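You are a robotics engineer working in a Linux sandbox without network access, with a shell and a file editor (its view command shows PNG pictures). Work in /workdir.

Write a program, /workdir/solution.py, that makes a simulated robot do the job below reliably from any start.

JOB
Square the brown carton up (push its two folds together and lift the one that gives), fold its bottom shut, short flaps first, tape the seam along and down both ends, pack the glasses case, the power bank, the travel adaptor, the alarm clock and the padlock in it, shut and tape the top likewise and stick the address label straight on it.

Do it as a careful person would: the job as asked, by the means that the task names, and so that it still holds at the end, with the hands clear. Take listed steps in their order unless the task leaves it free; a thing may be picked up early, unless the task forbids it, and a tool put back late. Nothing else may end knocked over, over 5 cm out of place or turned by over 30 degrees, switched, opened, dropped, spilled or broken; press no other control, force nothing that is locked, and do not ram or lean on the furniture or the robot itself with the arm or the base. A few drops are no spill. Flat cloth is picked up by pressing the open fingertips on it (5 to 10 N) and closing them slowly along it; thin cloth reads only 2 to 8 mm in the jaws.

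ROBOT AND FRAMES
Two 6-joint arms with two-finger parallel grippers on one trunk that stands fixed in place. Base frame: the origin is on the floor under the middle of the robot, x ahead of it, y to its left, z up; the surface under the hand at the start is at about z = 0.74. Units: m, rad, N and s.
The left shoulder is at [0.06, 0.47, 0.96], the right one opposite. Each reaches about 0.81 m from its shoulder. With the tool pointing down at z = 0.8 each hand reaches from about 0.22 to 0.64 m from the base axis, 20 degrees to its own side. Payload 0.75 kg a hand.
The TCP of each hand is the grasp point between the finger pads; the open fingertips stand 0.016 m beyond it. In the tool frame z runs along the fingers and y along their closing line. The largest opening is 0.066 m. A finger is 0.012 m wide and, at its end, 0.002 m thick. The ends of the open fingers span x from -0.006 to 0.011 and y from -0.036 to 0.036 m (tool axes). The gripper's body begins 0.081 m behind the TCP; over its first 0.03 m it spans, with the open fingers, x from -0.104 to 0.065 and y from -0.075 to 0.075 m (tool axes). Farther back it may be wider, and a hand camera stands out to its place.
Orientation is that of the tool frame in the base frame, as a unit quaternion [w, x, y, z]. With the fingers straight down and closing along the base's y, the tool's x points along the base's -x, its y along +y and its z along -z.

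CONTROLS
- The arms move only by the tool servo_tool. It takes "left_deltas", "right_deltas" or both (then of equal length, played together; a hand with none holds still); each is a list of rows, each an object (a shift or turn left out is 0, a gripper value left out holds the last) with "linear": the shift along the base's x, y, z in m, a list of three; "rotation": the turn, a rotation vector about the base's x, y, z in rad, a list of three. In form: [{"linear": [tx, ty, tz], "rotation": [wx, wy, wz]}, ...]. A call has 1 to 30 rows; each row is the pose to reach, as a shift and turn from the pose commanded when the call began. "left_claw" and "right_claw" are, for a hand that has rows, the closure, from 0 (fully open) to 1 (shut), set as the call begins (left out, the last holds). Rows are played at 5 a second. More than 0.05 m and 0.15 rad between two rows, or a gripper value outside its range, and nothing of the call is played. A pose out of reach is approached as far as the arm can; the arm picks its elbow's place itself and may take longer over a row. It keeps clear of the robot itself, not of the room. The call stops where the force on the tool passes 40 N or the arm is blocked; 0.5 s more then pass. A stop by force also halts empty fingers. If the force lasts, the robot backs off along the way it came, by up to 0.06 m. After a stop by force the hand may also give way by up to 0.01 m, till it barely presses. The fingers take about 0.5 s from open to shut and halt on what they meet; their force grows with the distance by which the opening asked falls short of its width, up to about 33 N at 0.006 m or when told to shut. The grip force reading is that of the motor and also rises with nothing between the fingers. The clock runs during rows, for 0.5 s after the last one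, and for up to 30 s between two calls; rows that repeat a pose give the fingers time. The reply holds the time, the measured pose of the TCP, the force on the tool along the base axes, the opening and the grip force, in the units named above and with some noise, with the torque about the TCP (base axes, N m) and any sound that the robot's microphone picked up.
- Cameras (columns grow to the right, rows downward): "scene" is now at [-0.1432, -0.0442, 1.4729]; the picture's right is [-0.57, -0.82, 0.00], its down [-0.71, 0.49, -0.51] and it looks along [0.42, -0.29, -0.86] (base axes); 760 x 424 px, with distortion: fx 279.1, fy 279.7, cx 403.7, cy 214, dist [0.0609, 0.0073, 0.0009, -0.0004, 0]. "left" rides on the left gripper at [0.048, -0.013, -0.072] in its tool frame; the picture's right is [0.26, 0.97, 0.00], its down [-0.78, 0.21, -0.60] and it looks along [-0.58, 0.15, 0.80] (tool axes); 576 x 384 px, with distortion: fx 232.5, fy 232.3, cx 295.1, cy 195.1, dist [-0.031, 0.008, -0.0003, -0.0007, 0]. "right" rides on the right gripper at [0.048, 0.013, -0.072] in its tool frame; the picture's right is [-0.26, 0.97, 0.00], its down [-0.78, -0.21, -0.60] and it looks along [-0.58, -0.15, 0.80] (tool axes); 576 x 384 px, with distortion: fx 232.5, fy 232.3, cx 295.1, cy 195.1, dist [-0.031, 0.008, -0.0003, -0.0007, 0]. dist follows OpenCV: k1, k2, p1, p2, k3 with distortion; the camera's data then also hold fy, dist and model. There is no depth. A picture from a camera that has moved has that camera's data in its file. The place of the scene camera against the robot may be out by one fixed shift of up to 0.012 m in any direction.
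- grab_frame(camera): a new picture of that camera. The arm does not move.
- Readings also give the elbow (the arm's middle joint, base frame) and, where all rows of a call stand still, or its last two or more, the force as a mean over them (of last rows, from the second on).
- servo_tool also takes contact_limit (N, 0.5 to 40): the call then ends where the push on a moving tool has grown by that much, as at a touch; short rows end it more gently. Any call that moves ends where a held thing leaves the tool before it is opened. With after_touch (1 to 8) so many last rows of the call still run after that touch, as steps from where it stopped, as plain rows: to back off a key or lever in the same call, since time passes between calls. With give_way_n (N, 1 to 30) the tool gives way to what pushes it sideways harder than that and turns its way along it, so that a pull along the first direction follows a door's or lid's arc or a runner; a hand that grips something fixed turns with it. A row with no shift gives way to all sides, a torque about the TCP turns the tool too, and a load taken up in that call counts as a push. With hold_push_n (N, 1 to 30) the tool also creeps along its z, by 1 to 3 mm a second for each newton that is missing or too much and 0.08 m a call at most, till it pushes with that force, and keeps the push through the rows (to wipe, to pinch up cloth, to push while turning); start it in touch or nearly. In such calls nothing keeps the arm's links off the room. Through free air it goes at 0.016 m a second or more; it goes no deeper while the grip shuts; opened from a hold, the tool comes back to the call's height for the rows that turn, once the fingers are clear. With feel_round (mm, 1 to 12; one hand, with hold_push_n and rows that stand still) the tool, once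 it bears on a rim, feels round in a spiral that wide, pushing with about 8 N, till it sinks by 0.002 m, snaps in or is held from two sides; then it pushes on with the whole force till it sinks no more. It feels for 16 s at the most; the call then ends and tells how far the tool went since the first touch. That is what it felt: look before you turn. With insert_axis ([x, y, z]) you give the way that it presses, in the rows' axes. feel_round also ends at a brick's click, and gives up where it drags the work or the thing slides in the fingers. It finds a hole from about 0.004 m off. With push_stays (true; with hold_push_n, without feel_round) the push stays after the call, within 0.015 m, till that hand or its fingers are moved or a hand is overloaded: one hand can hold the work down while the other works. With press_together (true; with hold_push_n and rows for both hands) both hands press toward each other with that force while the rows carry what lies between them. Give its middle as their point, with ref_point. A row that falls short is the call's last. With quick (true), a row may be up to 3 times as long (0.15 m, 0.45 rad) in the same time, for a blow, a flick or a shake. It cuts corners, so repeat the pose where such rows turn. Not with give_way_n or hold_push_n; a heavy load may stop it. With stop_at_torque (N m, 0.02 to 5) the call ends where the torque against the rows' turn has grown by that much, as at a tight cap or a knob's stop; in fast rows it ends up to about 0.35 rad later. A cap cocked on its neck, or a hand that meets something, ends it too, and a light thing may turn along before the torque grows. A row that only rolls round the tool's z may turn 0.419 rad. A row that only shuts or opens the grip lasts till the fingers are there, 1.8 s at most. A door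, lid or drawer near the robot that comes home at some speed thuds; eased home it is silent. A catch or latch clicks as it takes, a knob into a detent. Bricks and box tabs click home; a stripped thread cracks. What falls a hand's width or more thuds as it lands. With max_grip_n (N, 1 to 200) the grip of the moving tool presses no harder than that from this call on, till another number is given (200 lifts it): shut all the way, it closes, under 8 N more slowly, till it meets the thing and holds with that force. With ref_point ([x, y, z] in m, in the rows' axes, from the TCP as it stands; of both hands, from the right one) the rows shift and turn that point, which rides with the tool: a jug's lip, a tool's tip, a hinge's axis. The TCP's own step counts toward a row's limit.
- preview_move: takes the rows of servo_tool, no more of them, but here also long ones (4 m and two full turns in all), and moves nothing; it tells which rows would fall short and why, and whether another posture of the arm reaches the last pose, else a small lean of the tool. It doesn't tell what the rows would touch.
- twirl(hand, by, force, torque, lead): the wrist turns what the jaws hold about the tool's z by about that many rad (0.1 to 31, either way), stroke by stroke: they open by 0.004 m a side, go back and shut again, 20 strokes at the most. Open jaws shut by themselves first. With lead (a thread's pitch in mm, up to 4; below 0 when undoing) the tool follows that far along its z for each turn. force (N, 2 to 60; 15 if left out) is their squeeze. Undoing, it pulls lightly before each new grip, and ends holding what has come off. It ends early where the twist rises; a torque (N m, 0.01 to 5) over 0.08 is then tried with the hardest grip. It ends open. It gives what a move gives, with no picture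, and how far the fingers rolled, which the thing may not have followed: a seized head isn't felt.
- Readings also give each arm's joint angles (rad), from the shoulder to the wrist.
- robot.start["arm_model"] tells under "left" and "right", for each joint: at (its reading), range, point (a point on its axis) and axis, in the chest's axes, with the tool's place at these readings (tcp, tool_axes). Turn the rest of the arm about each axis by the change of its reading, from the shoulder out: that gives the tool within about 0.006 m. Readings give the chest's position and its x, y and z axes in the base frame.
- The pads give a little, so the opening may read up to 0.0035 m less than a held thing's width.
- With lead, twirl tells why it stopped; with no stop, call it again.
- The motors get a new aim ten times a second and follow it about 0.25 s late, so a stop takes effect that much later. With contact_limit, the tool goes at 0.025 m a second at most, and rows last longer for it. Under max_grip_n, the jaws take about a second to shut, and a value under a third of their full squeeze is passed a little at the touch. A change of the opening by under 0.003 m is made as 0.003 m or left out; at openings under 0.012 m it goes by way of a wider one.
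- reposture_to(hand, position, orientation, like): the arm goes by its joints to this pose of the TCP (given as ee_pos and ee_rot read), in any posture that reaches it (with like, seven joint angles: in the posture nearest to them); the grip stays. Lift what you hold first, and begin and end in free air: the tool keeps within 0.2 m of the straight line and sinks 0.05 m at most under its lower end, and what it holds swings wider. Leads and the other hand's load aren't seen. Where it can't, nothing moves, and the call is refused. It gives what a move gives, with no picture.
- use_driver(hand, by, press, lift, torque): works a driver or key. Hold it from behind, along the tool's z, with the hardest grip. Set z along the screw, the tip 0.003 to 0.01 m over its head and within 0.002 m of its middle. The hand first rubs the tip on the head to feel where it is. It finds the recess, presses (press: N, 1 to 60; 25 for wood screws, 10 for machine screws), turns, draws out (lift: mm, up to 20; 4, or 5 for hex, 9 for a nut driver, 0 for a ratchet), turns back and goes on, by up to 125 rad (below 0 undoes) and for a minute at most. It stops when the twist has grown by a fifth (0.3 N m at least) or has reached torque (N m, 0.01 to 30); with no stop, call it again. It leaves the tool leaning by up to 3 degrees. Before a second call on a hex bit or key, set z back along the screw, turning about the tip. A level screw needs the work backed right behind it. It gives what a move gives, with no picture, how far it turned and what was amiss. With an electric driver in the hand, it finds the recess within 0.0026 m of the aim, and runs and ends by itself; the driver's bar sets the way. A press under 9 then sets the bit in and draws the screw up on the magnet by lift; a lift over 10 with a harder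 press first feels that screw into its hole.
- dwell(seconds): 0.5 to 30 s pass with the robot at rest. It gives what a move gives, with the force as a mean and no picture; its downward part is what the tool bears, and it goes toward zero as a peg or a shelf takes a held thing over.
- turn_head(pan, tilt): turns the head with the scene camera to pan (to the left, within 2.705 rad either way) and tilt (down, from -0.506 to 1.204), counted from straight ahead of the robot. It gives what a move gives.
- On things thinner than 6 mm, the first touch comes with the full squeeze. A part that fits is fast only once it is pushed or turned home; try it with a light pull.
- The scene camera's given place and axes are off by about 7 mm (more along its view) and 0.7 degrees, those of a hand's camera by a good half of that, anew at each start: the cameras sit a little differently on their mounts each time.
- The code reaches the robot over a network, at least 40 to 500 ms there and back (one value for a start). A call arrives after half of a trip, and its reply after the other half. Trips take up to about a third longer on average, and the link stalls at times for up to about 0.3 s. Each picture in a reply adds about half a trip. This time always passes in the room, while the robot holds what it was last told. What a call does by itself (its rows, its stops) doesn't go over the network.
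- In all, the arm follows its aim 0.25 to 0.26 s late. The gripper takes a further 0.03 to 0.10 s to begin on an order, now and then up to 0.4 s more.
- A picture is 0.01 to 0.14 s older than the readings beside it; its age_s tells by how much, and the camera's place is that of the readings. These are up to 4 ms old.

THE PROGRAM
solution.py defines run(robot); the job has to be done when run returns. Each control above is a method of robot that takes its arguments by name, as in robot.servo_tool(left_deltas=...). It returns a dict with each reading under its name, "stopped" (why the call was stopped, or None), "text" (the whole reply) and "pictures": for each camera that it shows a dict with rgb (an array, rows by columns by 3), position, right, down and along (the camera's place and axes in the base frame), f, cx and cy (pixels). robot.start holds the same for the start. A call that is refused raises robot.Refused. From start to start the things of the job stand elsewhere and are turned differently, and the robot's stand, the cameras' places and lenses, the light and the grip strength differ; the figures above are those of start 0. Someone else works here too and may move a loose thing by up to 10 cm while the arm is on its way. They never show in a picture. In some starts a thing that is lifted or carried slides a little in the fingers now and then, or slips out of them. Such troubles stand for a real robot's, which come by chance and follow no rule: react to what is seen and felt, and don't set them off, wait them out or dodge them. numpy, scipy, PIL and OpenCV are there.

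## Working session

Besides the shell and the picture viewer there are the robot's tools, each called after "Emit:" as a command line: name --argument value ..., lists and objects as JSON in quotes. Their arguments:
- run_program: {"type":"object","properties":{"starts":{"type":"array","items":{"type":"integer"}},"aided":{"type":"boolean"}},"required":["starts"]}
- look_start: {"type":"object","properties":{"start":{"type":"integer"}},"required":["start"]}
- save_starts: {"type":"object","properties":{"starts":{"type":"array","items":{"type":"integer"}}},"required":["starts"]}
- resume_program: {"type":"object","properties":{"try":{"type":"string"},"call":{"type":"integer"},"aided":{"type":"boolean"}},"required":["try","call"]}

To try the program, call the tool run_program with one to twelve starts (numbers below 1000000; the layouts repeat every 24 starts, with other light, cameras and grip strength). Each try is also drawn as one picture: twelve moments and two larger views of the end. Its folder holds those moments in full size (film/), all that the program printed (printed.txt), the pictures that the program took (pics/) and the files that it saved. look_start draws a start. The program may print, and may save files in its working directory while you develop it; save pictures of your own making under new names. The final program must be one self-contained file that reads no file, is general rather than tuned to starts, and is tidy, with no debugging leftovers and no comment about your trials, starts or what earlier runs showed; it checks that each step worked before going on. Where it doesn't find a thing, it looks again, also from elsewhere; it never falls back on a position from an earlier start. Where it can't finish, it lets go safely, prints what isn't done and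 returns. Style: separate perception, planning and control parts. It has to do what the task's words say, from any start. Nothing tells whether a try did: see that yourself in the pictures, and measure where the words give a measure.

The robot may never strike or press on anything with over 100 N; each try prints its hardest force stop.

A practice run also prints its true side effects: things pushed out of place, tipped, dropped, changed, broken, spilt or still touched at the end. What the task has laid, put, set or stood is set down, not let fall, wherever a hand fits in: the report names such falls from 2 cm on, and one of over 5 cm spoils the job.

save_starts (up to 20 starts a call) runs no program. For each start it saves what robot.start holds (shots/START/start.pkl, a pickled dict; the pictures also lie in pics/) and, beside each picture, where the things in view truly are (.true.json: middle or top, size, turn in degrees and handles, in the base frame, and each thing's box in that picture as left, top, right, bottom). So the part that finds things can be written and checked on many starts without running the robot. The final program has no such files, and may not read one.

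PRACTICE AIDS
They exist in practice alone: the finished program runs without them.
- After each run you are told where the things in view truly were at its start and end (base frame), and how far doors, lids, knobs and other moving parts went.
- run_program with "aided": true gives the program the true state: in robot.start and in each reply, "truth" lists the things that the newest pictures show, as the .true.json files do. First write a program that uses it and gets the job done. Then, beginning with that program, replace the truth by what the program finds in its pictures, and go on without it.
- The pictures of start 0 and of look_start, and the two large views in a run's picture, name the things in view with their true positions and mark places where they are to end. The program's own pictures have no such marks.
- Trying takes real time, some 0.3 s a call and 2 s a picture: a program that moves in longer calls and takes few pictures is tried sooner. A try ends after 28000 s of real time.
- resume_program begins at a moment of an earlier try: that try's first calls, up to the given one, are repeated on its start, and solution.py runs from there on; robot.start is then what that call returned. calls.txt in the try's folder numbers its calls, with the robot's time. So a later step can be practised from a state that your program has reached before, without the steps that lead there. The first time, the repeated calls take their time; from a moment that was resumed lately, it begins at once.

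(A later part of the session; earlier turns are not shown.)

```bash
cd /workdir && dev/ev 118 170 | head -300
```

```text
== 118_start1
<0:0> <1:6> <2:48> <3:122> slide_flat: an arm fell short WHERE 140 FellShort slide_flat:39  slide_flat: (right hand): F 40 N  @156 slide_flat:39  <4:179> <5:208> <6:228> <7:283> B0 <8:403> <9:406> <10:452> <11:597> <12:652> tape_shut: an arm fell short WHERE 668 FellShort tape_shut:139 hold_shut:120 bring:27 shift:101 squeeze:113  B0 <13:766> <14:769> stick_label: reposture_to was refused: it found no way there; nothing moved @779 stick_label:53 bring:27 shift:101 squeeze:108 travel:226 reposture:128 call:98 stick_label: reposture_to was refused: it found no way there; nothing moved @799 stick_label:53 bring:27 shift:101 squeeze:108 travel:226 reposture:128 call:98 FAILED 811 
== 118_start12
<0:0> <1:6> <2:48> clear_next: (right hand): the held thing left the tool @93 clear_next:241 put_aside:250 carry:199 set_down:46 set_down:183 travel:220  <3:122> slide_flat: the flat carton is not to be seen @134 slide_flat:28 find_flat:21 <4:176> <5:205> <6:225> <7:280> B0 <8:395> <9:398> <10:443> pack_next: the padlock is not under the hand @595 pack_next:77 stow:43 take:156 home_in:141 pack_next: the padlock is not under the hand @615 pack_next:77 stow:43 take:156 home_in:141 PUSH 631 padlock (0.3704, 0.0110, 30.1) -0.4 ('left', array([0.053, 0.031, 0. ])) <11:684> <12:758> B0 <13:874> <14:877> LABEL share 0.0 1.0 DONE 970 t=1929 cpu=119 
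== 118_start16
<0:0> <1:6> <2:47> PUSH 116 padlock (0.5597, 0.0640, 113.9) -3.5 ('left', array([-0.037, 0.083, 0. ])) <3:123> <4:135> square: (left hand): F 40 N  @146 square:55 raise_fold:75  <5:184> <6:204> <7:259> B0 <8:364> <9:367> <10:412> <11:557> <12:631> B0 <13:743> <14:746> LABEL share 0.0 1.0 DONE 839 t=1919 cpu=116 
== 118_start18
<0:0> <1:6> <2:47> PUSH 99 padlock (0.5925, -0.0651, 285.0) -2.7 ('right', array([-0.097, -0.026, 0. ])) <3:122> <4:134> <5:163> <6:183> <7:238> tape_shut: (right hand): the held thing left the tool @286 tape_shut:145 sight:64 swing_gun:41 travel:220  B0 <8:405> <9:408> <10:453> <11:579> <12:653> tape_shut: an arm fell short WHERE 671 FellShort tape_shut:139 hold_shut:120 bring:27 shift:101 squeeze:113  FAILED 683 
== 118_start2
<0:0> <1:6> <2:47> clear_next: the padlock is not where it was @134 clear_next:241 put_aside:250 carry:198 take:156 home_in:146 <3:162> <4:174> <5:203> <6:223> <7:278> B0 <8:383> <9:386> <10:431> <11:619> <12:693> tape_shut: the roller is not to be made out @748 tape_shut:145 sight:75 tape_shut: (right hand): F 40 N  @848 tape_shut:147 lay_strip:118 roll:85  B0 <13:872> <14:875> LABEL share 0.0 1.0 DONE 967 t=1906 cpu=135 
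== 118_start8
<0:0> <1:6> <2:48> clear_next: (left hand): F 40 N  @91 clear_next:241 put_aside:250 carry:198 take:158  PUSH 119 padlock (0.5614, -0.0141, 175.0) 0.0 ('right', array([-0.139, 0.012, 0. ])) PUSH 145 power bank (0.5051, 0.0955, 172.4) -1.7 ('left', array([-0.13 , 0.017, 0. ])) <3:168> <4:171> <5:200> <6:220> <7:275> B0 <8:385> <9:388> <10:433> <11:578> <12:652> tape_shut: an arm fell short WHERE 667 FellShort tape_shut:139 hold_shut:120 bring:27 shift:101 squeeze:113  FAILED 679 
```

```bash
cd /workdir && cat src/64_shutting.py && cat src/50_control.py
```

```text
# ======================================================================== the job: shutting an end

# the flaps' angles (near, left, far, right): open, with the long flaps sprung halfway back, and shut
OPEN, FOLDED, SHUT = (0, 0, 0, 0), (40, 82, 40, 82), (90, 90, 90, 90)
HOLDING_DOWN = 16                      # the push that keeps all four flaps shut


class Shutting(Erecting):
    """Folds the four flaps at the carton's upper end, whose height is `top`, and keeps them held down."""

    def find_standing(self, top, *expected):
        """Look at the standing carton, whose flaps are expected at one of these sets of angles; gives the angles."""
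        return self.bench.fit_carton(lambda frame, shear, *flaps: standing_carton(frame, top, flaps, shear),
                                     [(*self.carton.numbers, 90, *flaps) for flaps in expected],
                                     (0.02, 0.02, 6, 3, 8, 8, 8, 8))[1:]

    def bring(self, stage, top, *expected):
        """Slide the standing carton to where a stage of the work can be done; gives the flaps' angles."""
        site, aim = self.plan[stage][1], None
        for leniency in (0, 0.1, 0.3, 0.6, 1.0):
            self.withdraw()
            flaps = self.find_standing(top, *expected)
            if self.suits(stage, 0.5, leniency):
                return flaps
            lag = np.clip(aim.numbers - self.carton.numbers, (-0.012, -0.012, -4), (0.012, 0.012, 4)) if aim else 0
            aim = Frame(*(site.numbers + lag))
            self.shift(aim, partial(beside_standing, top))
        raise Trouble('the carton does not slide into place')

    def fold_flaps(self, top, stage):
        """Fold the flaps in until they keep their order, with the short ones under the long ones."""
        for _ in range(5):
            near, left, far, right = self.bring(stage, top, OPEN, (0, 55, 0, 55), (0, 78, 40, 78), FOLDED)
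            if far < 22:
                self.fold_short_flaps(top, left, right)
                self.pin_short_flaps(top)
                self.find_standing(top, (near, 90, far, 90))
                self.fold_far_flap(top, far)
            elif near < 22:
                self.fold_near_flap(top, near)
            else:
                return
        raise Trouble('the flaps do not stay folded')

    def fold_short_flaps(self, top, *angles):
        """Fold both short flaps at once. The right one is overbent and let go, the left one stays held."""
        rig, frame = self.rig, self.carton
        runs = {side: np.linspace(first, last, 8) for side, first, last in zip(SIDES, angles, (97, 118))}
        ways = {side: frame.poses(on_short_flap(end, angle, top) for angle in runs[side]) for side, end in END_OF.items()}
        for side, end in END_OF.items():
            rig.travel(side, frame.pose(on_short_flap(end, runs[side][0], top, 0.035)), ways[side], claw=0)
        rig.move(0.05, **{side: way[0] for side, way in ways.items()})
        for number in range(1, 8):
            for side, end in END_OF.items():
                rig.arms[side].push = -6 * flap_axes(end * frame.U, runs[side][number])[1]
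            rig.move(0.05, **{side: way[number] for side, way in ways.items()})
        rig.wait(5)
        rig.right.push, rig.left.push = ZERO, -5 * Z
        rig.move(0.06, left=ways['left'][-1], right=frame.poses(
            [on_short_flap(-1, 95, top), on_short_flap(-1, 70, top), on_short_flap(-1, 70, top, 0.03),
             shifted(on_short_flap(-1, 70, top, 0.03), 0.05 * Z - 0.04 * Y)]))

    def pin_short_flaps(self, top):
        """Hold both short flaps flat with the right hand alone."""
        rig = self.rig
        self.find_standing(top, (0, 97, 0, 70))
        frame = self.carton
        rig.travel('right', frame.pose(fork(top, 0.12, -0.02)), [frame.pose(fork(top, 0))], margin=0.01)
        rig.move(0.06, right=frame.pose(fork(top, 0.04, -0.012)))
        rig.right.push = -3 * Z
        rig.move(0.03, right=frame.poses([fork(top, 0, -0.012), fork(top, 0)]))
        rig.right.push, rig.left.push = -5 * Z, ZERO
        aside = shifted(on_short_flap(1, 90, top, 0.025), 0.11 * Y)
        rig.move(0.05, left=frame.poses([on_short_flap(1, 90, top, 0.015), aside]), right=frame.pose(fork(top, -0.004)))

    def pinch(self, side, angle, top):
        """Take the left corner of the far (+1) or near (-1) flap."""
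        rig, frame = self.rig, self.carton
        rig.travel('left', frame.pose(pinching(side, angle, top, 0.165)),
                   frame.poses(pinching(side, a, top) for a in (angle, 50, 78)), claw=0.4, margin=0.015)
        rig.move(0.05, left=frame.pose(pinching(side, angle, top)))
        rig.grip('left', 1, 6, max_grip_n=20)

    def swing(self, side, angles, top, thrust):
        """Fold a pinched flap; the thrust toward its crease keeps the carton from sliding."""
        for angle in angles:
            along, out = flap_axes(side * self.carton.W, angle)
            self.rig.left.push = -6 * out - thrust * cos(angle) * along
            self.rig.move(0.03, left=self.carton.pose(pinching(side, angle, top)))

    def let_flap_go(self, side, top):
        """Let a pinched flap spring back between the open jaws, once its crease has given."""
        rig = self.rig
        rig.wait(4)
        rig.left.push = rig.left.push / 2
        rig.grip('left', 0.75, 3)
        rig.left.push = ZERO
        rig.move(0.05, left=self.carton.poses([pinching(side, 60, top), pinching(side, 45, top), pinching(side, 45, top, 0.165)]))

    def fold_far_flap(self, top, angle):
        """Fold the far flap over the short ones, which the right hand holds down until it covers them."""
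        rig = self.rig
        self.pinch(1, angle, top)
        self.swing(1, np.linspace(angle, 48, 5)[1:], top, 9)
        rig.right.push = ZERO
        rig.move(0.08, right=self.carton.poses([fork(top, 0.05), shifted(fork(top, 0.14), -0.03 * X),
                                                shifted(fork(top, 0.14, -0.12), -0.03 * X)]))
        self.swing(1, (64, 78), top, 8)
        self.let_flap_go(1, top)

    def fold_near_flap(self, top, angle):
        self.pinch(-1, angle, top)
        self.rig.press(4, left=-12 * Z)
        self.swing(-1, angle + (78 - angle) * vec(0.13, 0.28, 0.45, 0.7, 1), top, 13)
        self.let_flap_go(-1, top)

    def hold_shut(self, top, stage):
        """Press the near flap down with the right hand, then both long flaps with the left, which stays on them."""
        rig = self.rig
        near, _, far, _ = self.bring(stage, top, FOLDED)
        frame = self.carton
        rig.travel('right', frame.pose(pressing_near_flap(near, top, 0.04)), [frame.pose(pressing_near_flap(90, top))], claw=0)
        rig.move(0.05, right=frame.pose(pressing_near_flap(near, top)))
        for angle in np.linspace(near, 90, 4)[1:]:
            rig.right.push = -3 * flap_axes(-frame.W, angle)[1] - 5 * Z
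            rig.move(0.04, right=frame.pose(pressing_near_flap(angle, top)))
        rig.press(2, right=-14 * Z)
        far = self.find_standing(top, (90, 90, far, 90))[2]
        frame, way = self.carton, self.carton.poses(holding_way(top, far))
        rig.travel('left', way[0], way[1:], claw=0, margin=0.015)
        rig.move(0.05, left=way[1:3])
        for angle in np.linspace(far, 90, 4)[1:]:
            rig.left.push = -6 * flap_axes(frame.W, angle)[1] - 1.5 * Z
            rig.move(0.04, left=frame.pose(straddling(angle, top)))
        rig.press(6, left=-HOLDING_DOWN * Z)
        rig.right.push = ZERO
        rig.move(0.06, right=shifted(rig.right.aim, 0.08 * Z - 0.04 * frame.W))
        self.withdraw('right')
        self.find_standing(top, SHUT)


# ======================================================================== control

ROW_TIME = 0.2
FORCE_STEP = 2.5                       # most that a push changes from row to row
AWAY = vec(-0.9, -0.8, 2.15, 0, 1.45, 0)


class Stopped(Trouble):
    """A move ended early: the arm met something, or what it held left the fingers."""


class FellShort(Stopped):
    """An arm did not get to a pose from the posture that it was in."""


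class Arm:
    """One arm's state. Poses and postures here are true ones, not readings."""

    def __init__(self, side):
        self.side = side
        self.offsets = np.zeros(6)     # true joint angles minus their readings
        self.mount = np.zeros(6)       # turn and shift of the hand camera on its mount
        self.push, self.pushing = ZERO, ZERO       # the force wanted, and how far it is built up
        self.push_point = FINGERTIP
        self.load = None               # mass, and its place in the tool frame
        self.held = np.zeros((0, 4))   # balls that fill what the hand holds
        self.taken = None              # the name of that thing, its frame on the table and the pose of the grasp
        self.direction = np.zeros(6)   # the way that each joint last moved

    def read(self, reply):
        self.reading = np.delete(reply[self.side + '_joint angles'], 2)
        self.read_position = vec(*reply[self.side + '_ee_pos'])
        self.opening = reply[self.side + '_opening']

    @property
    def pose(self):
        p, R = forward(self.side, self.reading + self.offsets)
        return p + self.read_position - forward(self.side, self.reading)[0], R

    @property
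    def aim(self):
        return forward(self.side, self.posture)

    @property
    def balls(self):
        return np.r_[hand_balls(self.opening), self.held]

    def command_for(self, q):
        """The joint command at which the soft joints settle on q, with the load and the push."""
        weight = own_weight(self.side, q)
        p, R = forward(self.side, q)
        loads = [(p + R @ self.push_point, self.pushing, 6)]
        if self.load:
            loads.append((p + R @ self.load[1], 9.81 * self.load[0] * Z, 6))
        friction = 0.00085 * vec(2, 5 + 1.3 * abs(weight[1]), 3 + 1.3 * abs(weight[2]), 3, 3, 3)
        return q - self.offsets - SAG * weight + GIVE * joint_torques(self.side, q, loads) + friction * self.direction

    def step_to(self, q):
        """Advance by one row; gives the posture to command."""
        self.direction = np.clip(self.direction + (q - self.posture) / 0.003, -1, 1)
        change = self.push - self.pushing
        self.pushing = self.pushing + change * min(1, FORCE_STEP / (norm(change) + 1e-9))
        self.posture = q
        return self.command_for(q)

    def recalibrate(self, offsets, mount):
        self.posture = self.posture + offsets - self.offsets
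        self.offsets, self.mount = offsets, mount

    def empty(self):
        self.held, self.taken, self.load, self.push_point = self.held[:0], None, None, FINGERTIP

    def settle(self):
        """Take the present place for the aim, as after a stop."""
        self.push, self.pushing, self.direction = ZERO, ZERO, np.zeros(6)
        self.posture = self.reading + self.offsets
        self.commanded = self.command_for(self.posture)


class Rig:
    """Moves the two arms and takes pictures."""

    def __init__(self, robot):
        self.robot = robot
        self.arms = {side: Arm(side) for side in SIDES}
        self.left, self.right = self.arms['left'], self.arms['right']
        self.blocks = {'table': Block(BASE, (0, 2), (-2, 2), (0, TABLE_Z))}
        self.scene_error = np.zeros(6)
        self.sounds = []
        for arm in self.arms.values():
            arm.read(robot.start)
            arm.settle()

    def call(self, control, **arguments):
        try:
            reply = getattr(self.robot, control)(**arguments)
        except self.robot.Refused as refusal:
            raise Trouble(f'{control} was refused: {refusal}') from refusal
        if 'left_ee_pos' in reply:
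            for arm in self.arms.values():
                arm.read(reply)
        for line in reply['text'].splitlines():
            if line.startswith('heard:'):
                self.sounds += line[len('heard:'):].replace(',', ' ').split()
        return reply

    def heard(self, sound):
        """How often this was heard since the last time of asking for it."""
        count = self.sounds.count(sound)
        self.sounds = [other for other in self.sounds if other != sound]
        return count

    def look(self, camera='scene'):
        picture = self.call('grab_frame', camera=camera)['pictures'][camera]
        if camera == 'scene':
            return View(picture).correct(self.scene_error)
        arm = self.arms[camera]
        return View(picture, arm).correct(arm.mount, arm.offsets)

    def wait(self, seconds):
        self.call('dwell', seconds=seconds)

    def reposture(self, side, q):
        """Go by the joints; this also makes the commanded pose known exactly."""
        arm = self.arms[side]
        p, R = forward(side, arm.command_for(q))
        x, y, z, w = Rotation.from_matrix(R).as_quat()
        reply = self.call('reposture_to', hand=side, position=p.tolist(), orientation=[w, x, y, z],
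                          like=np.insert(arm.command_for(q), 2, 0).tolist())
        arm.posture, arm.commanded = q, arm.command_for(q)
        if reply['stopped']:
            arm.settle()
            raise Stopped(reply['stopped'])

    def play(self, paths, claws=None, **options):
        """Play one posture a row for each side in paths, and more rows while a push builds up."""
        arms = [self.arms[side] for side in paths]
        ramp = max(norm(arm.push - arm.pushing) for arm in arms) / FORCE_STEP
        rows = [np.array([arm.commanded for arm in arms])]
        for i in range(max(int(np.ceil(ramp - 1e-6)), *map(len, paths.values()))):
            row = np.array([arm.step_to(path[min(i, len(path) - 1)]) for arm, path in zip(arms, paths.values())])
            length = max(separation(forward(side, a), forward(side, b), 0.045, 0.135) for side, a, b in zip(paths, rows[-1], row))
            rows += list(np.linspace(rows[-1], row, int(max(length, np.abs(row - rows[-1]).max() / 0.25)) + 2)[1:])
        for first in range(1, len(rows), 30):
            arguments = {side + '_claw': float(closure) for side, closure in (claws or {}).items()}
            for arm, postures in zip(arms, np.swapaxes(rows[first:first + 30], 0, 1)):
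                p0, R0 = forward(arm.side, arm.commanded)
                arguments[arm.side + '_deltas'] = [{'linear': (p - p0).tolist(), 'rotation': rotvec_of(R @ R0.T).tolist()}
                                                   for p, R in zip(*forward(arm.side, postures))]
                arm.commanded = postures[-1]
            reply = self.call('servo_tool', **arguments, **options)
            if reply['stopped'] or 'out of reach' in reply['text']:
                for arm in arms:
                    arm.settle()
                raise Stopped(reply['stopped']) if reply['stopped'] else FellShort('an arm fell short')

    def move(self, speed=0.15, turn_speed=0.55, claws=None, contact_limit=None, **goals):
        """Straight moves of one hand or both together, each through a pose or a list of poses."""
        ways = {side: [self.arms[side].aim] + (goal if isinstance(goal, list) else [goal])
                for side, goal in goals.items()}
        legs = max(map(len, ways.values())) - 1
        ways = {side: way + way[-1:] * (legs + 1 - len(way)) for side, way in ways.items()}
        times = np.cumsum([0] + [1e-4 + max(separation(*way[i:i + 2], speed, turn_speed) for way in ways.values())
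                                 for i in range(legs)])
        rows = np.linspace(0, times[-1], int(times[-1] / ROW_TIME) + 2)[1:]
        progress = np.minimum(np.interp(rows, times, np.arange(legs + 1)), legs - 1e-9)
        paths = {}
        for side, way in ways.items():
            poses = [between(way[int(s)], way[int(s) + 1], [s % 1])[0] for s in progress]
            start = self.arms[side].posture
            path = steadied(np.r_[[start], follow(inverse(side, *stacked(poses)), start)])
            if joint_room(path[1:]) < -0.4 or largest_step(path) > 2:
                raise Trouble(f'the {side} arm cannot follow a move')
            paths[side] = path[1:]
        self.play(paths, claws, **({'contact_limit': contact_limit} if contact_limit else {}))

    def hold(self, rows=1, claws=None, sides=SIDES, **options):
        """Stand still for some rows, while a push changes or the jaws move."""
        self.play({side: [self.arms[side].posture] * rows for side in sides}, claws, **options)

    def grip(self, side, closure, rows=4, **options):
        self.hold(rows, {side: closure}, [side], **options)

    def press(self, rows=1, claws=None, **pushes):
        """Stand still while the hands come to push with these forces."""
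        for side, push in pushes.items():
            self.arms[side].push = push
        self.hold(rows, claws, list(pushes))

    def back_off(self, side):
        """Draw the fingers back and up, as far as the arm allows."""
        p, R = self.arms[side].aim
        for way in (0.04 * Z - 0.04 * R[:, 2], 0.02 * Z - 0.03 * R[:, 2], 0.04 * Z):
            if slack(follow(inverse(side, *stacked(filled_in([(p, R), (p + way, R)]))), self.arms[side].posture)) > -0.1:
                return self.move(0.08, **{side: (p + way, R)})

    def reaches(self, side, poses):
        return best_postures(side, *stacked(filled_in(poses)))[0] > 0.05

    def gap(self, side, ignore=()):
        """A function from postures to their clearance in the room as it is now."""
        other = self.arms[SIDES[side == 'left']]
        blocks = ROBOT_BODY + [block for name, block in self.blocks.items() if name not in ignore]
        balls = arm_balls(other.side, other.posture, other.balls)
        return lambda q: clearance(side, q, self.arms[side].balls, blocks, balls)

    def travel(self, side, goal, then=(), claw=None, margin=0.025):
        """Go round everything to a posture, or to a pose in the posture that suits the poses after it."""
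        arm = self.arms[side]
        if isinstance(goal, tuple):
            room, path = best_postures(side, *stacked(filled_in([goal, *then])), arm.posture)
            if room < -0.15:
                raise Trouble(f'the {side} arm does not reach')
            goal = path[0]
        if clearance(side, goal, arm.balls, [block for name, block in self.blocks.items() if name != 'carton']) < -0.008:
            raise Trouble(f'there is no room for the {side} hand')
        for _ in range(3):
            route = plan_route(side, arm.posture, goal, self.gap(side), margin)
            with suppress(FellShort):
                self.play({side: paced(side, route, 0.6 if arm.load else 1)}, None if claw is None else {side: claw})
                if np.abs(arm.reading + arm.offsets - goal).max() < 0.4:
                    return
                arm.settle()
            if separation(arm.pose, forward(side, goal), 0.05, 0.3) < 1:
                break
        self.reposture(side, goal)
```

```bash
cd /workdir && cat src/60_job.py && cat src/90_run.py
```

```text
# ======================================================================== the job: getting ready, moving things

class Preparation:
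    """The first steps: look round, calibrate, and make room for the carton."""

    def __init__(self, robot):
        self.rig = Rig(robot)
        self.bench = Bench(self.rig)
        self.plan = {}                 # for each stage of the work, the stage and its site
        self.misses = dict.fromkeys(ITEMS, 0)      # how often in a row the taking of each item was begun in vain

    @property
    def carton(self):
        return self.bench.places['carton']

    def attempt(self, step, *arguments, tries=5):
        """Do a step; after trouble, let go and do it again. Every step begins by looking at how things stand."""
        for _ in range(tries):
            try:
                return step(*arguments)
            except Failure:
                raise
            except Exception as trouble:
                print(f'{step.__name__}: {trouble}')
                self.let_go()
        raise Failure(f'{step.__name__} does not succeed')

    def repeat(self, step, *arguments):
        """Attempt a step that moves an item, for as long as it finds one to move."""
        if all(self.attempt(step, *arguments, tries=7) for _ in range(5 * len(ITEMS))):
            raise Failure('the items do not get to their places')

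    def let_go(self):
        """Stop pushing, put back what the hands hold and take them clear."""
        rig = self.rig
        for _ in range(4):
            with suppress(Trouble):
                rig.press(left=ZERO, right=ZERO)
                for side in SIDES:
                    self.free_hand(side)
                self.withdraw()
                for side in SIDES:
                    rig.reposture(side, AWAY)
                return
        raise Failure('the hands do not get clear')

    def free_hand(self, side):
        arm = self.rig.arms[side]
        if arm.opening < 0.008:
            arm.empty()
        if arm.taken:
            self.set_down(side, *arm.taken)
        else:
            self.rig.grip(side, closure_for(arm.opening + 0.013), max_grip_n=200)
            self.rig.back_off(side)

    def give_up(self):
        """Lower what could not be put back until it rests on something, and let go of it there."""
        rig = self.rig
        for side, arm in rig.arms.items():
            if arm.taken:
                with suppress(Trouble):
                    rig.move(0.03, contact_limit=12, **{side: shifted(arm.aim, (arm.taken[2][0] - arm.aim[0]) * Z)})
                arm.empty()
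                with suppress(Trouble):
                    self.free_hand(side)

    def withdraw(self, *sides):
        """Take the hands out of the scene camera's view."""
        for side in sides or SIDES:
            self.rig.travel(side, AWAY, claw=0)

    def look_round(self):
        rig, bench = self.rig, self.bench
        rig.blocks.update(unknown=Block(BASE, (0, 2), (-2, 2), (0, 0.84)), card=Block(BASE, (0.66, 2), (-2, 2), (0, 1.02)))
        for side, arm in rig.arms.items():
            rig.reposture(side, arm.posture - vec(0, 0.08, 0, 0, 0, 0))
        self.withdraw()
        for pan, tilt in ((-0.25, 0.85), (0.1, 0.95), (-0.6, 0.9), (-0.25, 0.85)):
            rig.call('turn_head', pan=pan, tilt=tilt)
            view = bench.look()
            if bench.table is None:
                bench.table = find_table(view)
            missing = bench.survey(view)
            if not missing and pan == -0.25:
                del rig.blocks['unknown']
                return
        raise Trouble('not found: ' + ', '.join(missing))

    def calibrate(self):
        rig, bench = self.rig, self.bench
        scene = bench.look()
        bench.survey(scene)
        items = np.mean([bench.places[name].at(0, 0, TABLE_Z) for name in ITEMS], 0)
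        targets = {'left': (items + self.carton.at(0, 0.1, TABLE_Z)) / 2, 'right': self.carton.at(0, 0, TABLE_Z)}
        rig.blocks['unknown'] = Block(BASE, (0, 2), (-2, 2), (0, 0.82))
        hands = {side: [] for side in SIDES}
        for side in SIDES:
            for posture in calibration_postures(rig.look(side), targets[side], bench.blocks()):
                rig.travel(side, posture)
                hands[side].append(rig.look(side))
            self.withdraw(side)
        del rig.blocks['unknown']
        if not bench.calibrate(scene, hands):
            raise Trouble('the cameras do not agree')
        bench.survey(bench.look())
        self.plan = plan_sites(bench.table, bench.fixed_blocks(), self.carton, bench.places['label'])

    def look_closer(self, side, target, facing, distances, slant=57):
        """A hand camera's picture of a point on a surface that faces this way."""
        rig = self.rig
        rig.travel(side, viewing_postures(rig.look(side), target, facing, distances, self.bench.blocks(), slant)[0])
        view = self.bench.look(side)
        self.withdraw(side)
        return view

    def seek(self, name, view):
        """Note where a thing lies on the table. If the overview does not show it, the hands' cameras look round."""
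        bench = self.bench
        for side, x, y in ((None, 0, 0), ('right', 0.55, -0.45), ('left', 0.55, 0.1), ('right', 0.4, -0.8)):
            frame = bench.refind(name, self.look_closer(side, vec(x, y, TABLE_Z), Z, (0.3, 0.45), 35) if side else view)
            if frame and self.rig.blocks['carton'].distance(frame.at(0, 0, TABLE_Z + 0.08)) > 0:
                return bench.note(name, frame)
        raise Trouble(f'the {name} is not to be seen')

    def relocate(self, *names):
        """Look for things with the arms out of the way."""
        self.withdraw()
        view = self.bench.look()
        for name in names:
            self.seek(name, view)

    def home_in(self, side, name, hold):
        """Bring a hand over an item, guided by its camera; gives the item's frame."""
        rig, bench, frame = self.rig, self.bench, self.bench.places[name]
        symmetry = 360 / len(holds(name, True))
        rig.travel(side, frame.pose(grasping(*hold[:3], 0, 0.07)), [frame.pose(grasping(*hold))], claw=0)
        for look in range(4):
            seen = bench.find(name, bench.look(side), frame)
            if seen is None:
                raise Trouble(f'the {name} is not under the hand')
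            seen = Frame(seen.x, seen.y, frame.yaw + wrap(seen.yaw - frame.yaw, symmetry))
            bench.note(name, seen)
            (distance, angle), frame = frame.gap(seen), seen
            if distance > 0.03 or angle > 35:
                raise Trouble(f'the {name} is not where it was')
            if look and distance < 0.005 and angle < 6:
                break
            rig.move(**{side: frame.pose(grasping(*hold[:3], 0, 0.055))}, claws={side: closure_for(ITEMS[name].width + 0.018)})
        return frame

    def take(self, side, name, hold):
        """Grasp an item and lift it a little."""
        rig, arm = self.rig, self.rig.arms[side]
        self.misses[name] += 1
        frame = self.home_in(side, name, hold)
        grasp = frame.pose(grasping(*hold))
        rig.move(0.05, **{side: frame.pose(grasping(*hold, 0.04))})
        grasp = shifted(grasp, np.clip(arm.aim[0] - arm.pose[0], -0.005, 0.005) * (1, 1, 0))
        rig.move(0.05, **{side: grasp})
        if arm.pose[0][2] > grasp[0][2] + 0.014:
            raise Trouble(f'the fingers do not get down beside the {name}')
        rig.grip(side, 1, 5, max_grip_n=200)
        if not ITEMS[name].width - 0.018 < arm.opening < MAX_OPENING - 0.003:
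            raise Trouble(f'the fingers missed the {name}')
        self.misses[name] = 0
        block = item_block(name, frame)
        points = frame.world(np.outer(block.centre[0] + vec(-1, 0, 1) * (block.half[0] - 0.02), X) + (TABLE_Z + 0.025) * Z)
        arm.held = np.c_[(points - grasp[0]) @ grasp[1], np.full(3, 0.025)]
        arm.taken = name, frame, grasp
        self.bench.note(name, None)
        rig.move(0.08, **{side: shifted(grasp, 0.055 * Z)})

    def release(self, side):
        arm = self.rig.arms[side]
        if arm.opening < 0.008:
            raise Trouble(f'the {arm.taken[0]} slipped out')
        self.rig.grip(side, closure_for(arm.opening + 0.016))
        arm.empty()

    def set_down(self, side, name, frame, grasp):
        """Put what a hand holds on the table."""
        self.rig.travel(side, shifted(grasp, 0.05 * Z), [grasp], margin=0.01)
        self.rig.move(0.06, **{side: grasp})
        self.release(side)
        self.bench.note(name, frame)
        self.rig.move(0.1, **{side: shifted(grasp, 0.06 * unit(Z - grasp[1][:, 2]))})

    def carry(self, name, wanted, by_stages=True):
        """Bring an item to one of the spots that are wanted, or at least to the other hand; whether there was a way."""
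        bench = self.bench
        if self.nudge(name):
            return True
        move = plan_move(name, bench.places[name], wanted, bench.in_view(), bench.table, bench.blocks(*ITEMS),
                         bench.loose_blocks(name), by_stages)
        if move:
            self.withdraw(SIDES[move.side == 'left'])
            self.take(move.side, name, move.hold)
            self.set_down(move.side, name, move.spot, move.spot.pose(grasping(*move.hold)))
        return bool(move)

    def nudge(self, name):
        """Push an item that is hard to grasp, or was missed twice, to a better place; whether that was done."""
        rig, bench = self.rig, self.bench
        frame, fixed, loose = bench.places[name], bench.blocks(*ITEMS), bench.loose_blocks(name)
        ease = -0.4 if self.misses[name] > 1 else ease_of_taking(name, frame, fixed, loose)
        plan = ease < 0.1 and plan_push(name, frame, bench.table, fixed, loose, ease + 0.4)
        if plan:
            side, (above, start, end) = plan
            self.misses[name] = 0
            self.withdraw(SIDES[side == 'left'])
            rig.travel(side, above, [start, end], claw=1, margin=0.015)
            rig.move(0.04, **{side: [start, end]})
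            rig.move(0.06, **{side: shifted(end, 0.01 * unit(start[0] - end[0]) + 0.05 * Z)})
        return bool(plan)

    def for_packing(self, name, spots, carton):
        """Which spots let the right hand take an item for packing while the carton stands open in this frame."""
        blocks = self.bench.blocks('carton', name) + [open_carton_block(carton)]
        return rate_holds('right', name, holds(name, True), spots, self.bench.table, blocks) > 0.7

    def flat_slide(self):
        return plan_flat_slide(self.carton, self.plan['square'][1], self.bench.table, self.bench.fixed_blocks())

    def make_room(self):
        """Move the items that lie where the carton or the arms will pass."""
        swept = [stage.swept(site) for stage, site in self.plan.values()]
        swept += [np.c_[frame.world(FLAT_PRINT), np.full(len(FLAT_PRINT), 0.01)]
                  for frames, _ in self.flat_slide() for frame in frames]
        self.repeat(self.clear_next, np.concatenate(swept + [gun_stage().swept(self.bench.places['gun'])]))

    def clear_next(self, swept):
        """Move the easiest of the items that lie in the way, or that the carton would cut off; whether there was one."""
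        self.relocate(*ITEMS)
        places, fixed = self.bench.places, self.bench.fixed_blocks()
        later = fixed + [open_carton_block(self.plan['pack'][1])]
        to_push = [name for name in ITEMS if ease_of_taking(name, places[name], fixed, []) < 0.1]
        swept = np.vstack([swept] + [np.r_[places[name].at(0, 0, TABLE_Z), 0.12] for name in to_push])
        in_the_way = [name for name in ITEMS if not out_of_the_way(name, places[name].numbers[None], swept)[0]
                      or ease_of_taking(name, places[name], later, []) < 0.2]
        if in_the_way and not any(self.put_aside(name, swept) for name in self.easiest_first(in_the_way)):
            raise Trouble('there is no way to move the ' + ', '.join(in_the_way))
        return bool(in_the_way)

    def put_aside(self, name, swept):
        """Carry an item out of the way, if possible to where it can be packed from; whether there was a way."""
        by_left = rate_holds('left', name, plain_holds(name), SPOTS, self.bench.table, self.bench.blocks(name)) > 0.7
        wanted = np.maximum(3.0 * by_left, 4.0 * self.for_packing(name, SPOTS, self.plan['pack'][1]))
        wanted *= self.bench.in_view(open_carton_block(self.plan['pack'][1]))
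        return self.carry(name, wanted * out_of_the_way(name, SPOTS, swept + (0, 0, 0, 0.01)))

    def easiest_first(self, names):
        """Among items that are as easy to take, those on the left come first, since the others are handed across."""
        places, fixed = self.bench.places, self.bench.blocks(*ITEMS)
        return sorted(names, key=lambda name: -places[name].y - ease_of_taking(name, places[name], fixed, self.bench.loose_blocks(name)))


# ======================================================================== the job as a whole

def job_steps(job):
    return (('find the things', job.look_round),
            ('calibrate', job.calibrate),
            ('make room', job.make_room),
            ('slide the flat carton into reach', job.slide_flat),
            ('square the carton up', job.square),
            ('stand it up', job.stand_up),
            ('fold the bottom', job.fold_flaps, HIGH_TOP, 'shut bottom'),
            ('tape the bottom', job.tape_shut, HIGH_TOP, 'tape bottom'),
            ('check the tape gun', job.return_gun),
            ('turn the carton over', job.turn_over),
            ('pack the items', job.pack),
            ('fold the top', job.fold_flaps, LOW_TOP, 'shut top'),
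            ('tape the top', job.tape_shut, LOW_TOP, 'tape top'),
            ('put the tape gun back', job.return_gun),
            ('stick the label on', job.stick_label))


def run(robot):
    job = Labelling(robot)
    steps = job_steps(job)
    for number, (_, *step) in enumerate(steps):
        try:
            job.attempt(*step)
        except Exception:
            job.give_up()
            print('Not done: ' + ', '.join(what for what, *_ in steps[number:]))
            return
    print('Done.')
```

```bash
cd /workdir && cat src/62_erecting.py && cat src/40_route.py
```

```text
# ======================================================================== the job: erecting the carton

class Erecting(Preparation):
    """From the flat carton to a square tube that stands on the flaps of its top."""

    def suits(self, stage, enough=0.5, leniency=0.0):
        """Whether the carton lies well enough for a stage of the work."""
        stage, site = self.plan[stage]
        here, best = stage.rate(np.array([self.carton.numbers, site.numbers]), self.bench.table, self.bench.fixed_blocks(), -9)
        return here > min(enough, best - 0.3) - leniency

    def find_lying(self, shears=(2, 20, 40, 60, 80, 100, 125), slides=(0, -0.03)):
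        """Look at the lying tube; gives its shear."""
        guesses = [(*self.carton.moved(u=u).numbers, shear) for shear in shears for u in slides]
        return self.bench.fit_carton(lying_carton, guesses, (0.02, 0.02, 6, 12))[0]

    def find_flat(self):
        self.withdraw()
        frame = self.bench.find('carton', self.bench.look())
        if frame is None:
            raise Trouble('the flat carton is not to be seen')
        self.bench.note('carton', frame, lying_carton(frame, 2))

    def slide_flat(self):
        """Slide the flat carton to where both hands can work on its folds."""
        rig = self.rig
        for leniency in (0, 0, 0, 0.2, 0.4, 0.6):
            self.find_flat()
            if self.suits('square', 0.7, leniency):
                return
            frames, hands = self.flat_slide()[0]
            ways = {side: [frame.pose(pose) for frame in frames] for side, pose in hands.items()}
            for side, way in ways.items():
                rig.travel(side, shifted(way[0], 0.04 * Z), way, claw=0)
            rig.move(0.05, **{side: way[0] for side, way in ways.items()})
            rig.press(**dict.fromkeys(ways, -12 / len(ways) * Z))
            for side, way in ways.items():
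                rig.arms[side].push = rig.arms[side].push + 4 / len(ways) * unit(way[-1][0] - way[0][0])
            rig.move(0.06, 0.25, **ways)
            rig.press(**dict.fromkeys(ways, ZERO))
            self.bench.note('carton', frames[-1], lying_carton(frames[-1], 2))
            rig.move(0.1, **{side: shifted(way[-1], 0.05 * Z) for side, way in ways.items()})
        raise Trouble('the flat carton does not slide into place')

    def square(self):
        """Open the tube, and bend it past square until its creases have given enough for it to stay open."""
        effort = 1.0
        for _ in range(5):
            self.withdraw()
            shear = self.find_lying()
            if shear > 80:
                return
            if shear > 50 and not self.suits('square', 0):
                self.shift(self.plan['square'][1], partial(beside_lying, shear))
            elif self.raise_fold(shear, effort):
                self.overbend()
            else:
                effort += 0.15
        raise Trouble('the carton does not stay square')

    def raise_fold(self, shear, effort):
        """Push the folds together and lift the one that gives; whether the tube opened."""
        rig, frame = self.rig, self.carton
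        steps = [(shear, np.interp(shear, *np.array(SQUARING).T[:2]), 0)] + [step for step in SQUARING if step[0] > shear + 3]
        rising = frame.poses(raising_fold(step[0]) for step in steps)
        low, outside, beside = frame.poses([at_low_fold(), at_low_fold(0.02), at_rising_fold(shear, 0.02)])
        rig.travel('right', shifted(beside, 0.04 * Z), rising, claw=1)
        rig.travel('left', shifted(outside, 0.04 * Z), [low], claw=1)
        rig.left.push = -3 * Z
        rig.move(0.05, left=outside, right=beside)
        rig.move(0.03, left=low, right=rising[0])
        for (angle, together, down), last in zip(steps, steps[:1] + steps):
            together *= effort if angle < 20 else 1
            rig.left.push, rig.right.push = -together * frame.U - 3 * Z, together * frame.U - down * Z
            rig.move(0.05, left=low, right=frame.poses(raising_fold(a) for a in np.linspace(last[0], angle, 4)[1:]))
            if angle == 25 and self.find_lying((2, angle)) < 12:
                self.let_go()
                return False
        rig.left.push = ZERO
        rig.move(0.04, left=frame.pose(LEFT_ASIDE))
        return True

    def overbend(self):
        """Hold the tube far past square while its creases give, and let it come back slowly."""
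        rig = self.rig
        self.find_lying((110, 125), (-0.03, -0.06))
        frame = self.carton
        rig.right.push = 2 * frame.U - 7 * Z
        rig.move(0.03, right=frame.poses(at_rising_fold(angle) for angle in (125, 129, 133)))
        rig.wait(20)
        rig.right.push = -2 * Z
        rig.move(0.025, right=frame.poses(at_rising_fold(angle) for angle in (130, 120, 110)))
        rig.right.push = ZERO
        rig.move(0.015, right=frame.poses([at_rising_fold(100), at_rising_fold(90), at_rising_fold(90, 0.04)]))
        rig.move(0.08, right=shifted(rig.right.aim, 0.03 * Z))
        self.bench.note('carton', frame, lying_carton(frame, 60) + lying_carton(frame, 105))

    def shift(self, goal, hold):
        """Slide the carton to a frame between the open hands, whose poses are hold(end, gap)."""
        frames = plan_slide(self.carton, goal, FOOTPRINT, self.bench.table, self.bench.fixed_blocks())
        self.squeeze(frames, [hold] * len(frames), 7)

    def squeeze(self, frames, holds, force, lift=0.0, first=None):
        """Take the carton between the open hands and carry it through frames, each with its hold(end, gap)."""
        rig, first = self.rig, first or holds[0]
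        ways = {side: [frame.pose(hold(end, 0)) for frame, hold in zip(frames, holds)] for side, end in END_OF.items()}
        for side, end in END_OF.items():
            rig.travel(side, frames[0].pose(first(end, 0.035)), ways[side], claw=0)
        rig.move(0.04, **{side: frames[0].pose(first(end, 0)) for side, end in END_OF.items()})
        rig.press(**{side: lift * Z - force * end * frames[0].U for side, end in END_OF.items()})
        for number, frame in enumerate(frames):
            rig.left.push, rig.right.push = lift * Z - force * frame.U, lift * Z + force * frame.U
            rig.move(0.05, **{side: way[number] for side, way in ways.items()})
        rig.blocks['carton'].frame = self.bench.places['carton'] = frames[-1]
        rig.press(left=ZERO, right=ZERO)
        rig.move(0.04, **{side: frames[-1].pose(holds[-1](end, 0.035)) for side, end in END_OF.items()})

    def find_tube(self):
        """Look at the open tube; gives its shear, and whether it stands on its end."""
        def shape(frame, shear, stands):
            return standing_carton(frame, HIGH_TOP, shear=shear) if stands > 0.5 else lying_carton(frame, shear)

        self.withdraw()
        guesses = [(*self.carton.numbers, *rest) for rest in ((90, 1), (100, 0), (75, 0))]
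        shear, stands = self.bench.fit_carton(shape, guesses, (0.02, 0.02, 6, 12, 1e-3))
        return shear, stands > 0.5

    def tumble(self, start, goal, steps, hold, body, force, first=None):
        """Turn the carton between the open hands on its way to a frame; whether the arms had a way to."""
        rating, frames, steps = plan_turn(start, goal, steps, hold, body, self.bench.fixed_blocks())
        if rating < -0.5:
            return False
        self.squeeze(frames, [partial(hold, *step) for step in steps], force, 0.6, first)
        return True

    def stand_up(self):
        """Squeeze the square tube between the open hands and turn it onto its end."""
        for _ in range(5):
            shear, stands = self.find_tube()
            if stands:
                return
            if shear < 75:
                self.square()
            elif not self.tumble(self.carton.moved(u=-0.12 * cos(shear)), self.plan['stand up'][1], STANDING_UP, standing_up,
                               lambda angle: TUBE_HULL @ turn(Y, -angle), 10, partial(standing_up, 0, 0.84)):
                self.shift(self.plan['square'][1].moved(u=-0.04), partial(beside_lying, shear))
        raise Trouble('the carton does not stand up')


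# ======================================================================== planning

JOINT_REACH = vec(0.5, 0.5, 0.4, 0.15, 0.2, 0.1)      # about how far the hand goes per rad of each joint
ROBOT_BODY = [Block(BASE, (-0.5, 0.18), (-0.59, 0.59), (0, 0.835))] + [
    Block(Frame(0.06, y, 0), (-0.07, 0.06), (-0.06, 0.06), (0, 1.0)) for y in (0.47, -0.47)]


def clearance(side, q, hand, blocks, other=None):
    """Least distance of the arm from the blocks and from the other arm's balls, for each posture."""
    centres, radii = arm_balls(side, q, hand)
    gaps = np.min([block.distance(centres) for block in blocks], 0) - radii
    if other is not None:
        apart = norm(centres[..., None, :] - other[0], axis=-1) - other[1]
        gaps = np.minimum(gaps, apart.min(-1) - radii)
    return gaps.min(-1)


def filled_in(poses, step=0.03, angle=0.12):
    """The straight ways between poses, cut into short steps."""
    dense = [poses[0]]
    for a, b in zip(poses, poses[1:]):
        n = int(separation(a, b, step, angle)) + 1
        dense += between(a, b, np.arange(1, n + 1) / n)
    return dense


def best_postures(side, p, R, now=None):
    """For motions given as poses (..., steps), the slack and the postures with the better of the two wrist postures."""
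    pairs = inverse(side, p, R)
    paths = follow(pairs[..., None, :, :, :], pairs[..., 0, :, :])
    room = slack(paths)
    merit = room if now is None else np.minimum(room, 0.15) - 0.002 * np.abs(paths[..., 0, :] - now).sum(-1)
    first = merit[..., 0] > merit[..., 1]
    return np.where(first, room[..., 0], room[..., 1]), np.where(first[..., None, None], paths[..., 0, :, :], paths[..., 1, :, :])


def ways_out(side, q):
    """Postures with the hand drawn up or back from where it is in the posture q."""
    p, R = forward(side, q)
    steps = np.array([length * unit(up * Z - back * R[:, 2]) for up, back in ((1, 0), (1, 1), (0, 1)) for length in (0.04, 0.1)])
    return follow(inverse(side, (p + steps)[:, None], R), q)[:, 0]


def leg(a, b):
    """The corners of the way between two postures. The wrist passes straight only while all other joints stand still."""
    if a[4] * b[4] >= 0:
        return np.array([a, b])
    straight = a + (b - a) * a[4] / (a[4] - b[4])
    return np.array([a, *(straight + np.clip(end[4], -0.25, 0.25) * np.eye(6)[4] for end in (a, b)), b])


def plan_route(side, start, goal, gap, margin):
    """Postures from start to goal whose joining legs keep gap(postures) above the margin."""
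    ends = np.array([start, goal])
    gaps_at_ends = gap(ends)

    def free(q):
        away = norm((q[:, None] - ends) * JOINT_REACH, axis=-1)
        return gap(q) > np.minimum(margin, (gaps_at_ends - 0.002 + 0.2 * away).min(1))

    def leg_is_free(*postures):
        corners = leg(*postures)
        return all(free(np.linspace(a, b, int(norm((b - a) * JOINT_REACH) / 0.012) + 2)).all()
                   for a, b in zip(corners, corners[1:]))

    if leg_is_free(start, goal):
        return leg(start, goal)
    random = np.random.default_rng(0)
    nodes, new, tested = ends, np.r_[ways_out(side, start), ways_out(side, goal)], {(0, 1): False}
    for spread in (0.12, 0.25, 0.4, 0.6, 0.9):
        along = np.clip(random.uniform(-0.4, 1.4, (90, 1)), 0, 1)
        noise = random.normal(size=(90, 6)) * vec(0.6, 1, 1, 0.7, 1, 0.5) - vec(0, 0.8, 0, 0, 0, 0)
        new = np.clip(np.r_[new, start + along * (goal - start) + spread * noise], JOINT_LOW + 0.1, JOINT_HIGH - 0.1)
        new = new[(new[:, 2] > ELBOW_BENT) & (np.abs(new[:, 4]) > 0.25)]
        nodes, new = np.r_[nodes, new[free(new)]], new[:0]
        cost = norm((nodes[:, None] - nodes) * JOINT_REACH, axis=-1) + 0.05
        for (i, j), is_free in tested.items():
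            if not is_free:
                cost[i, j] = cost[j, i] = np.inf
        for _ in range(250):
            length, previous = dijkstra(cost, indices=1, return_predecessors=True)
            if not np.isfinite(length[0]):
                break
            route = [0]
            while route[-1] != 1:
                route.append(previous[route[-1]])
            for i, j in zip(route, route[1:]):
                edge = min(i, j), max(i, j)
                if edge not in tested:
                    tested[edge] = leg_is_free(nodes[i], nodes[j])
                if not tested[edge]:
                    cost[i, j] = cost[j, i] = np.inf
                    break
            else:
                return np.concatenate([[start]] + [leg(*nodes[[i, j]])[1:] for i, j in zip(route, route[1:])])
    if margin > 0.005:
        return plan_route(side, start, goal, gap, margin / 3)
    raise Trouble(f'the {side} arm finds no free way')




def paced(side, route, pace):
    """Postures along a route, one for each row; the hand pauses for a row at each corner."""
    rows, fractions = [], np.linspace(0, 1, 41)
    for a, b in zip(route, route[1:]):
        p, R = forward(side, np.linspace(a, b, 41))
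        turns = norm(rotvec_of(R[1:] @ R[:-1].transpose(0, 2, 1)), axis=1)
        steps = np.maximum(np.maximum(norm(np.diff(p, axis=0), axis=1) / 0.04, turns / 0.12), np.abs(b - a).max() / 8)
        steps = np.cumsum(np.r_[0, steps / pace + 1e-6])
        marks = np.linspace(0, steps[-1], int(steps[-1]) + 2)[1:]
        rows += [a + f * (b - a) for f in np.interp(marks, steps, fractions)] + [b]
    return rows[:-1]
```

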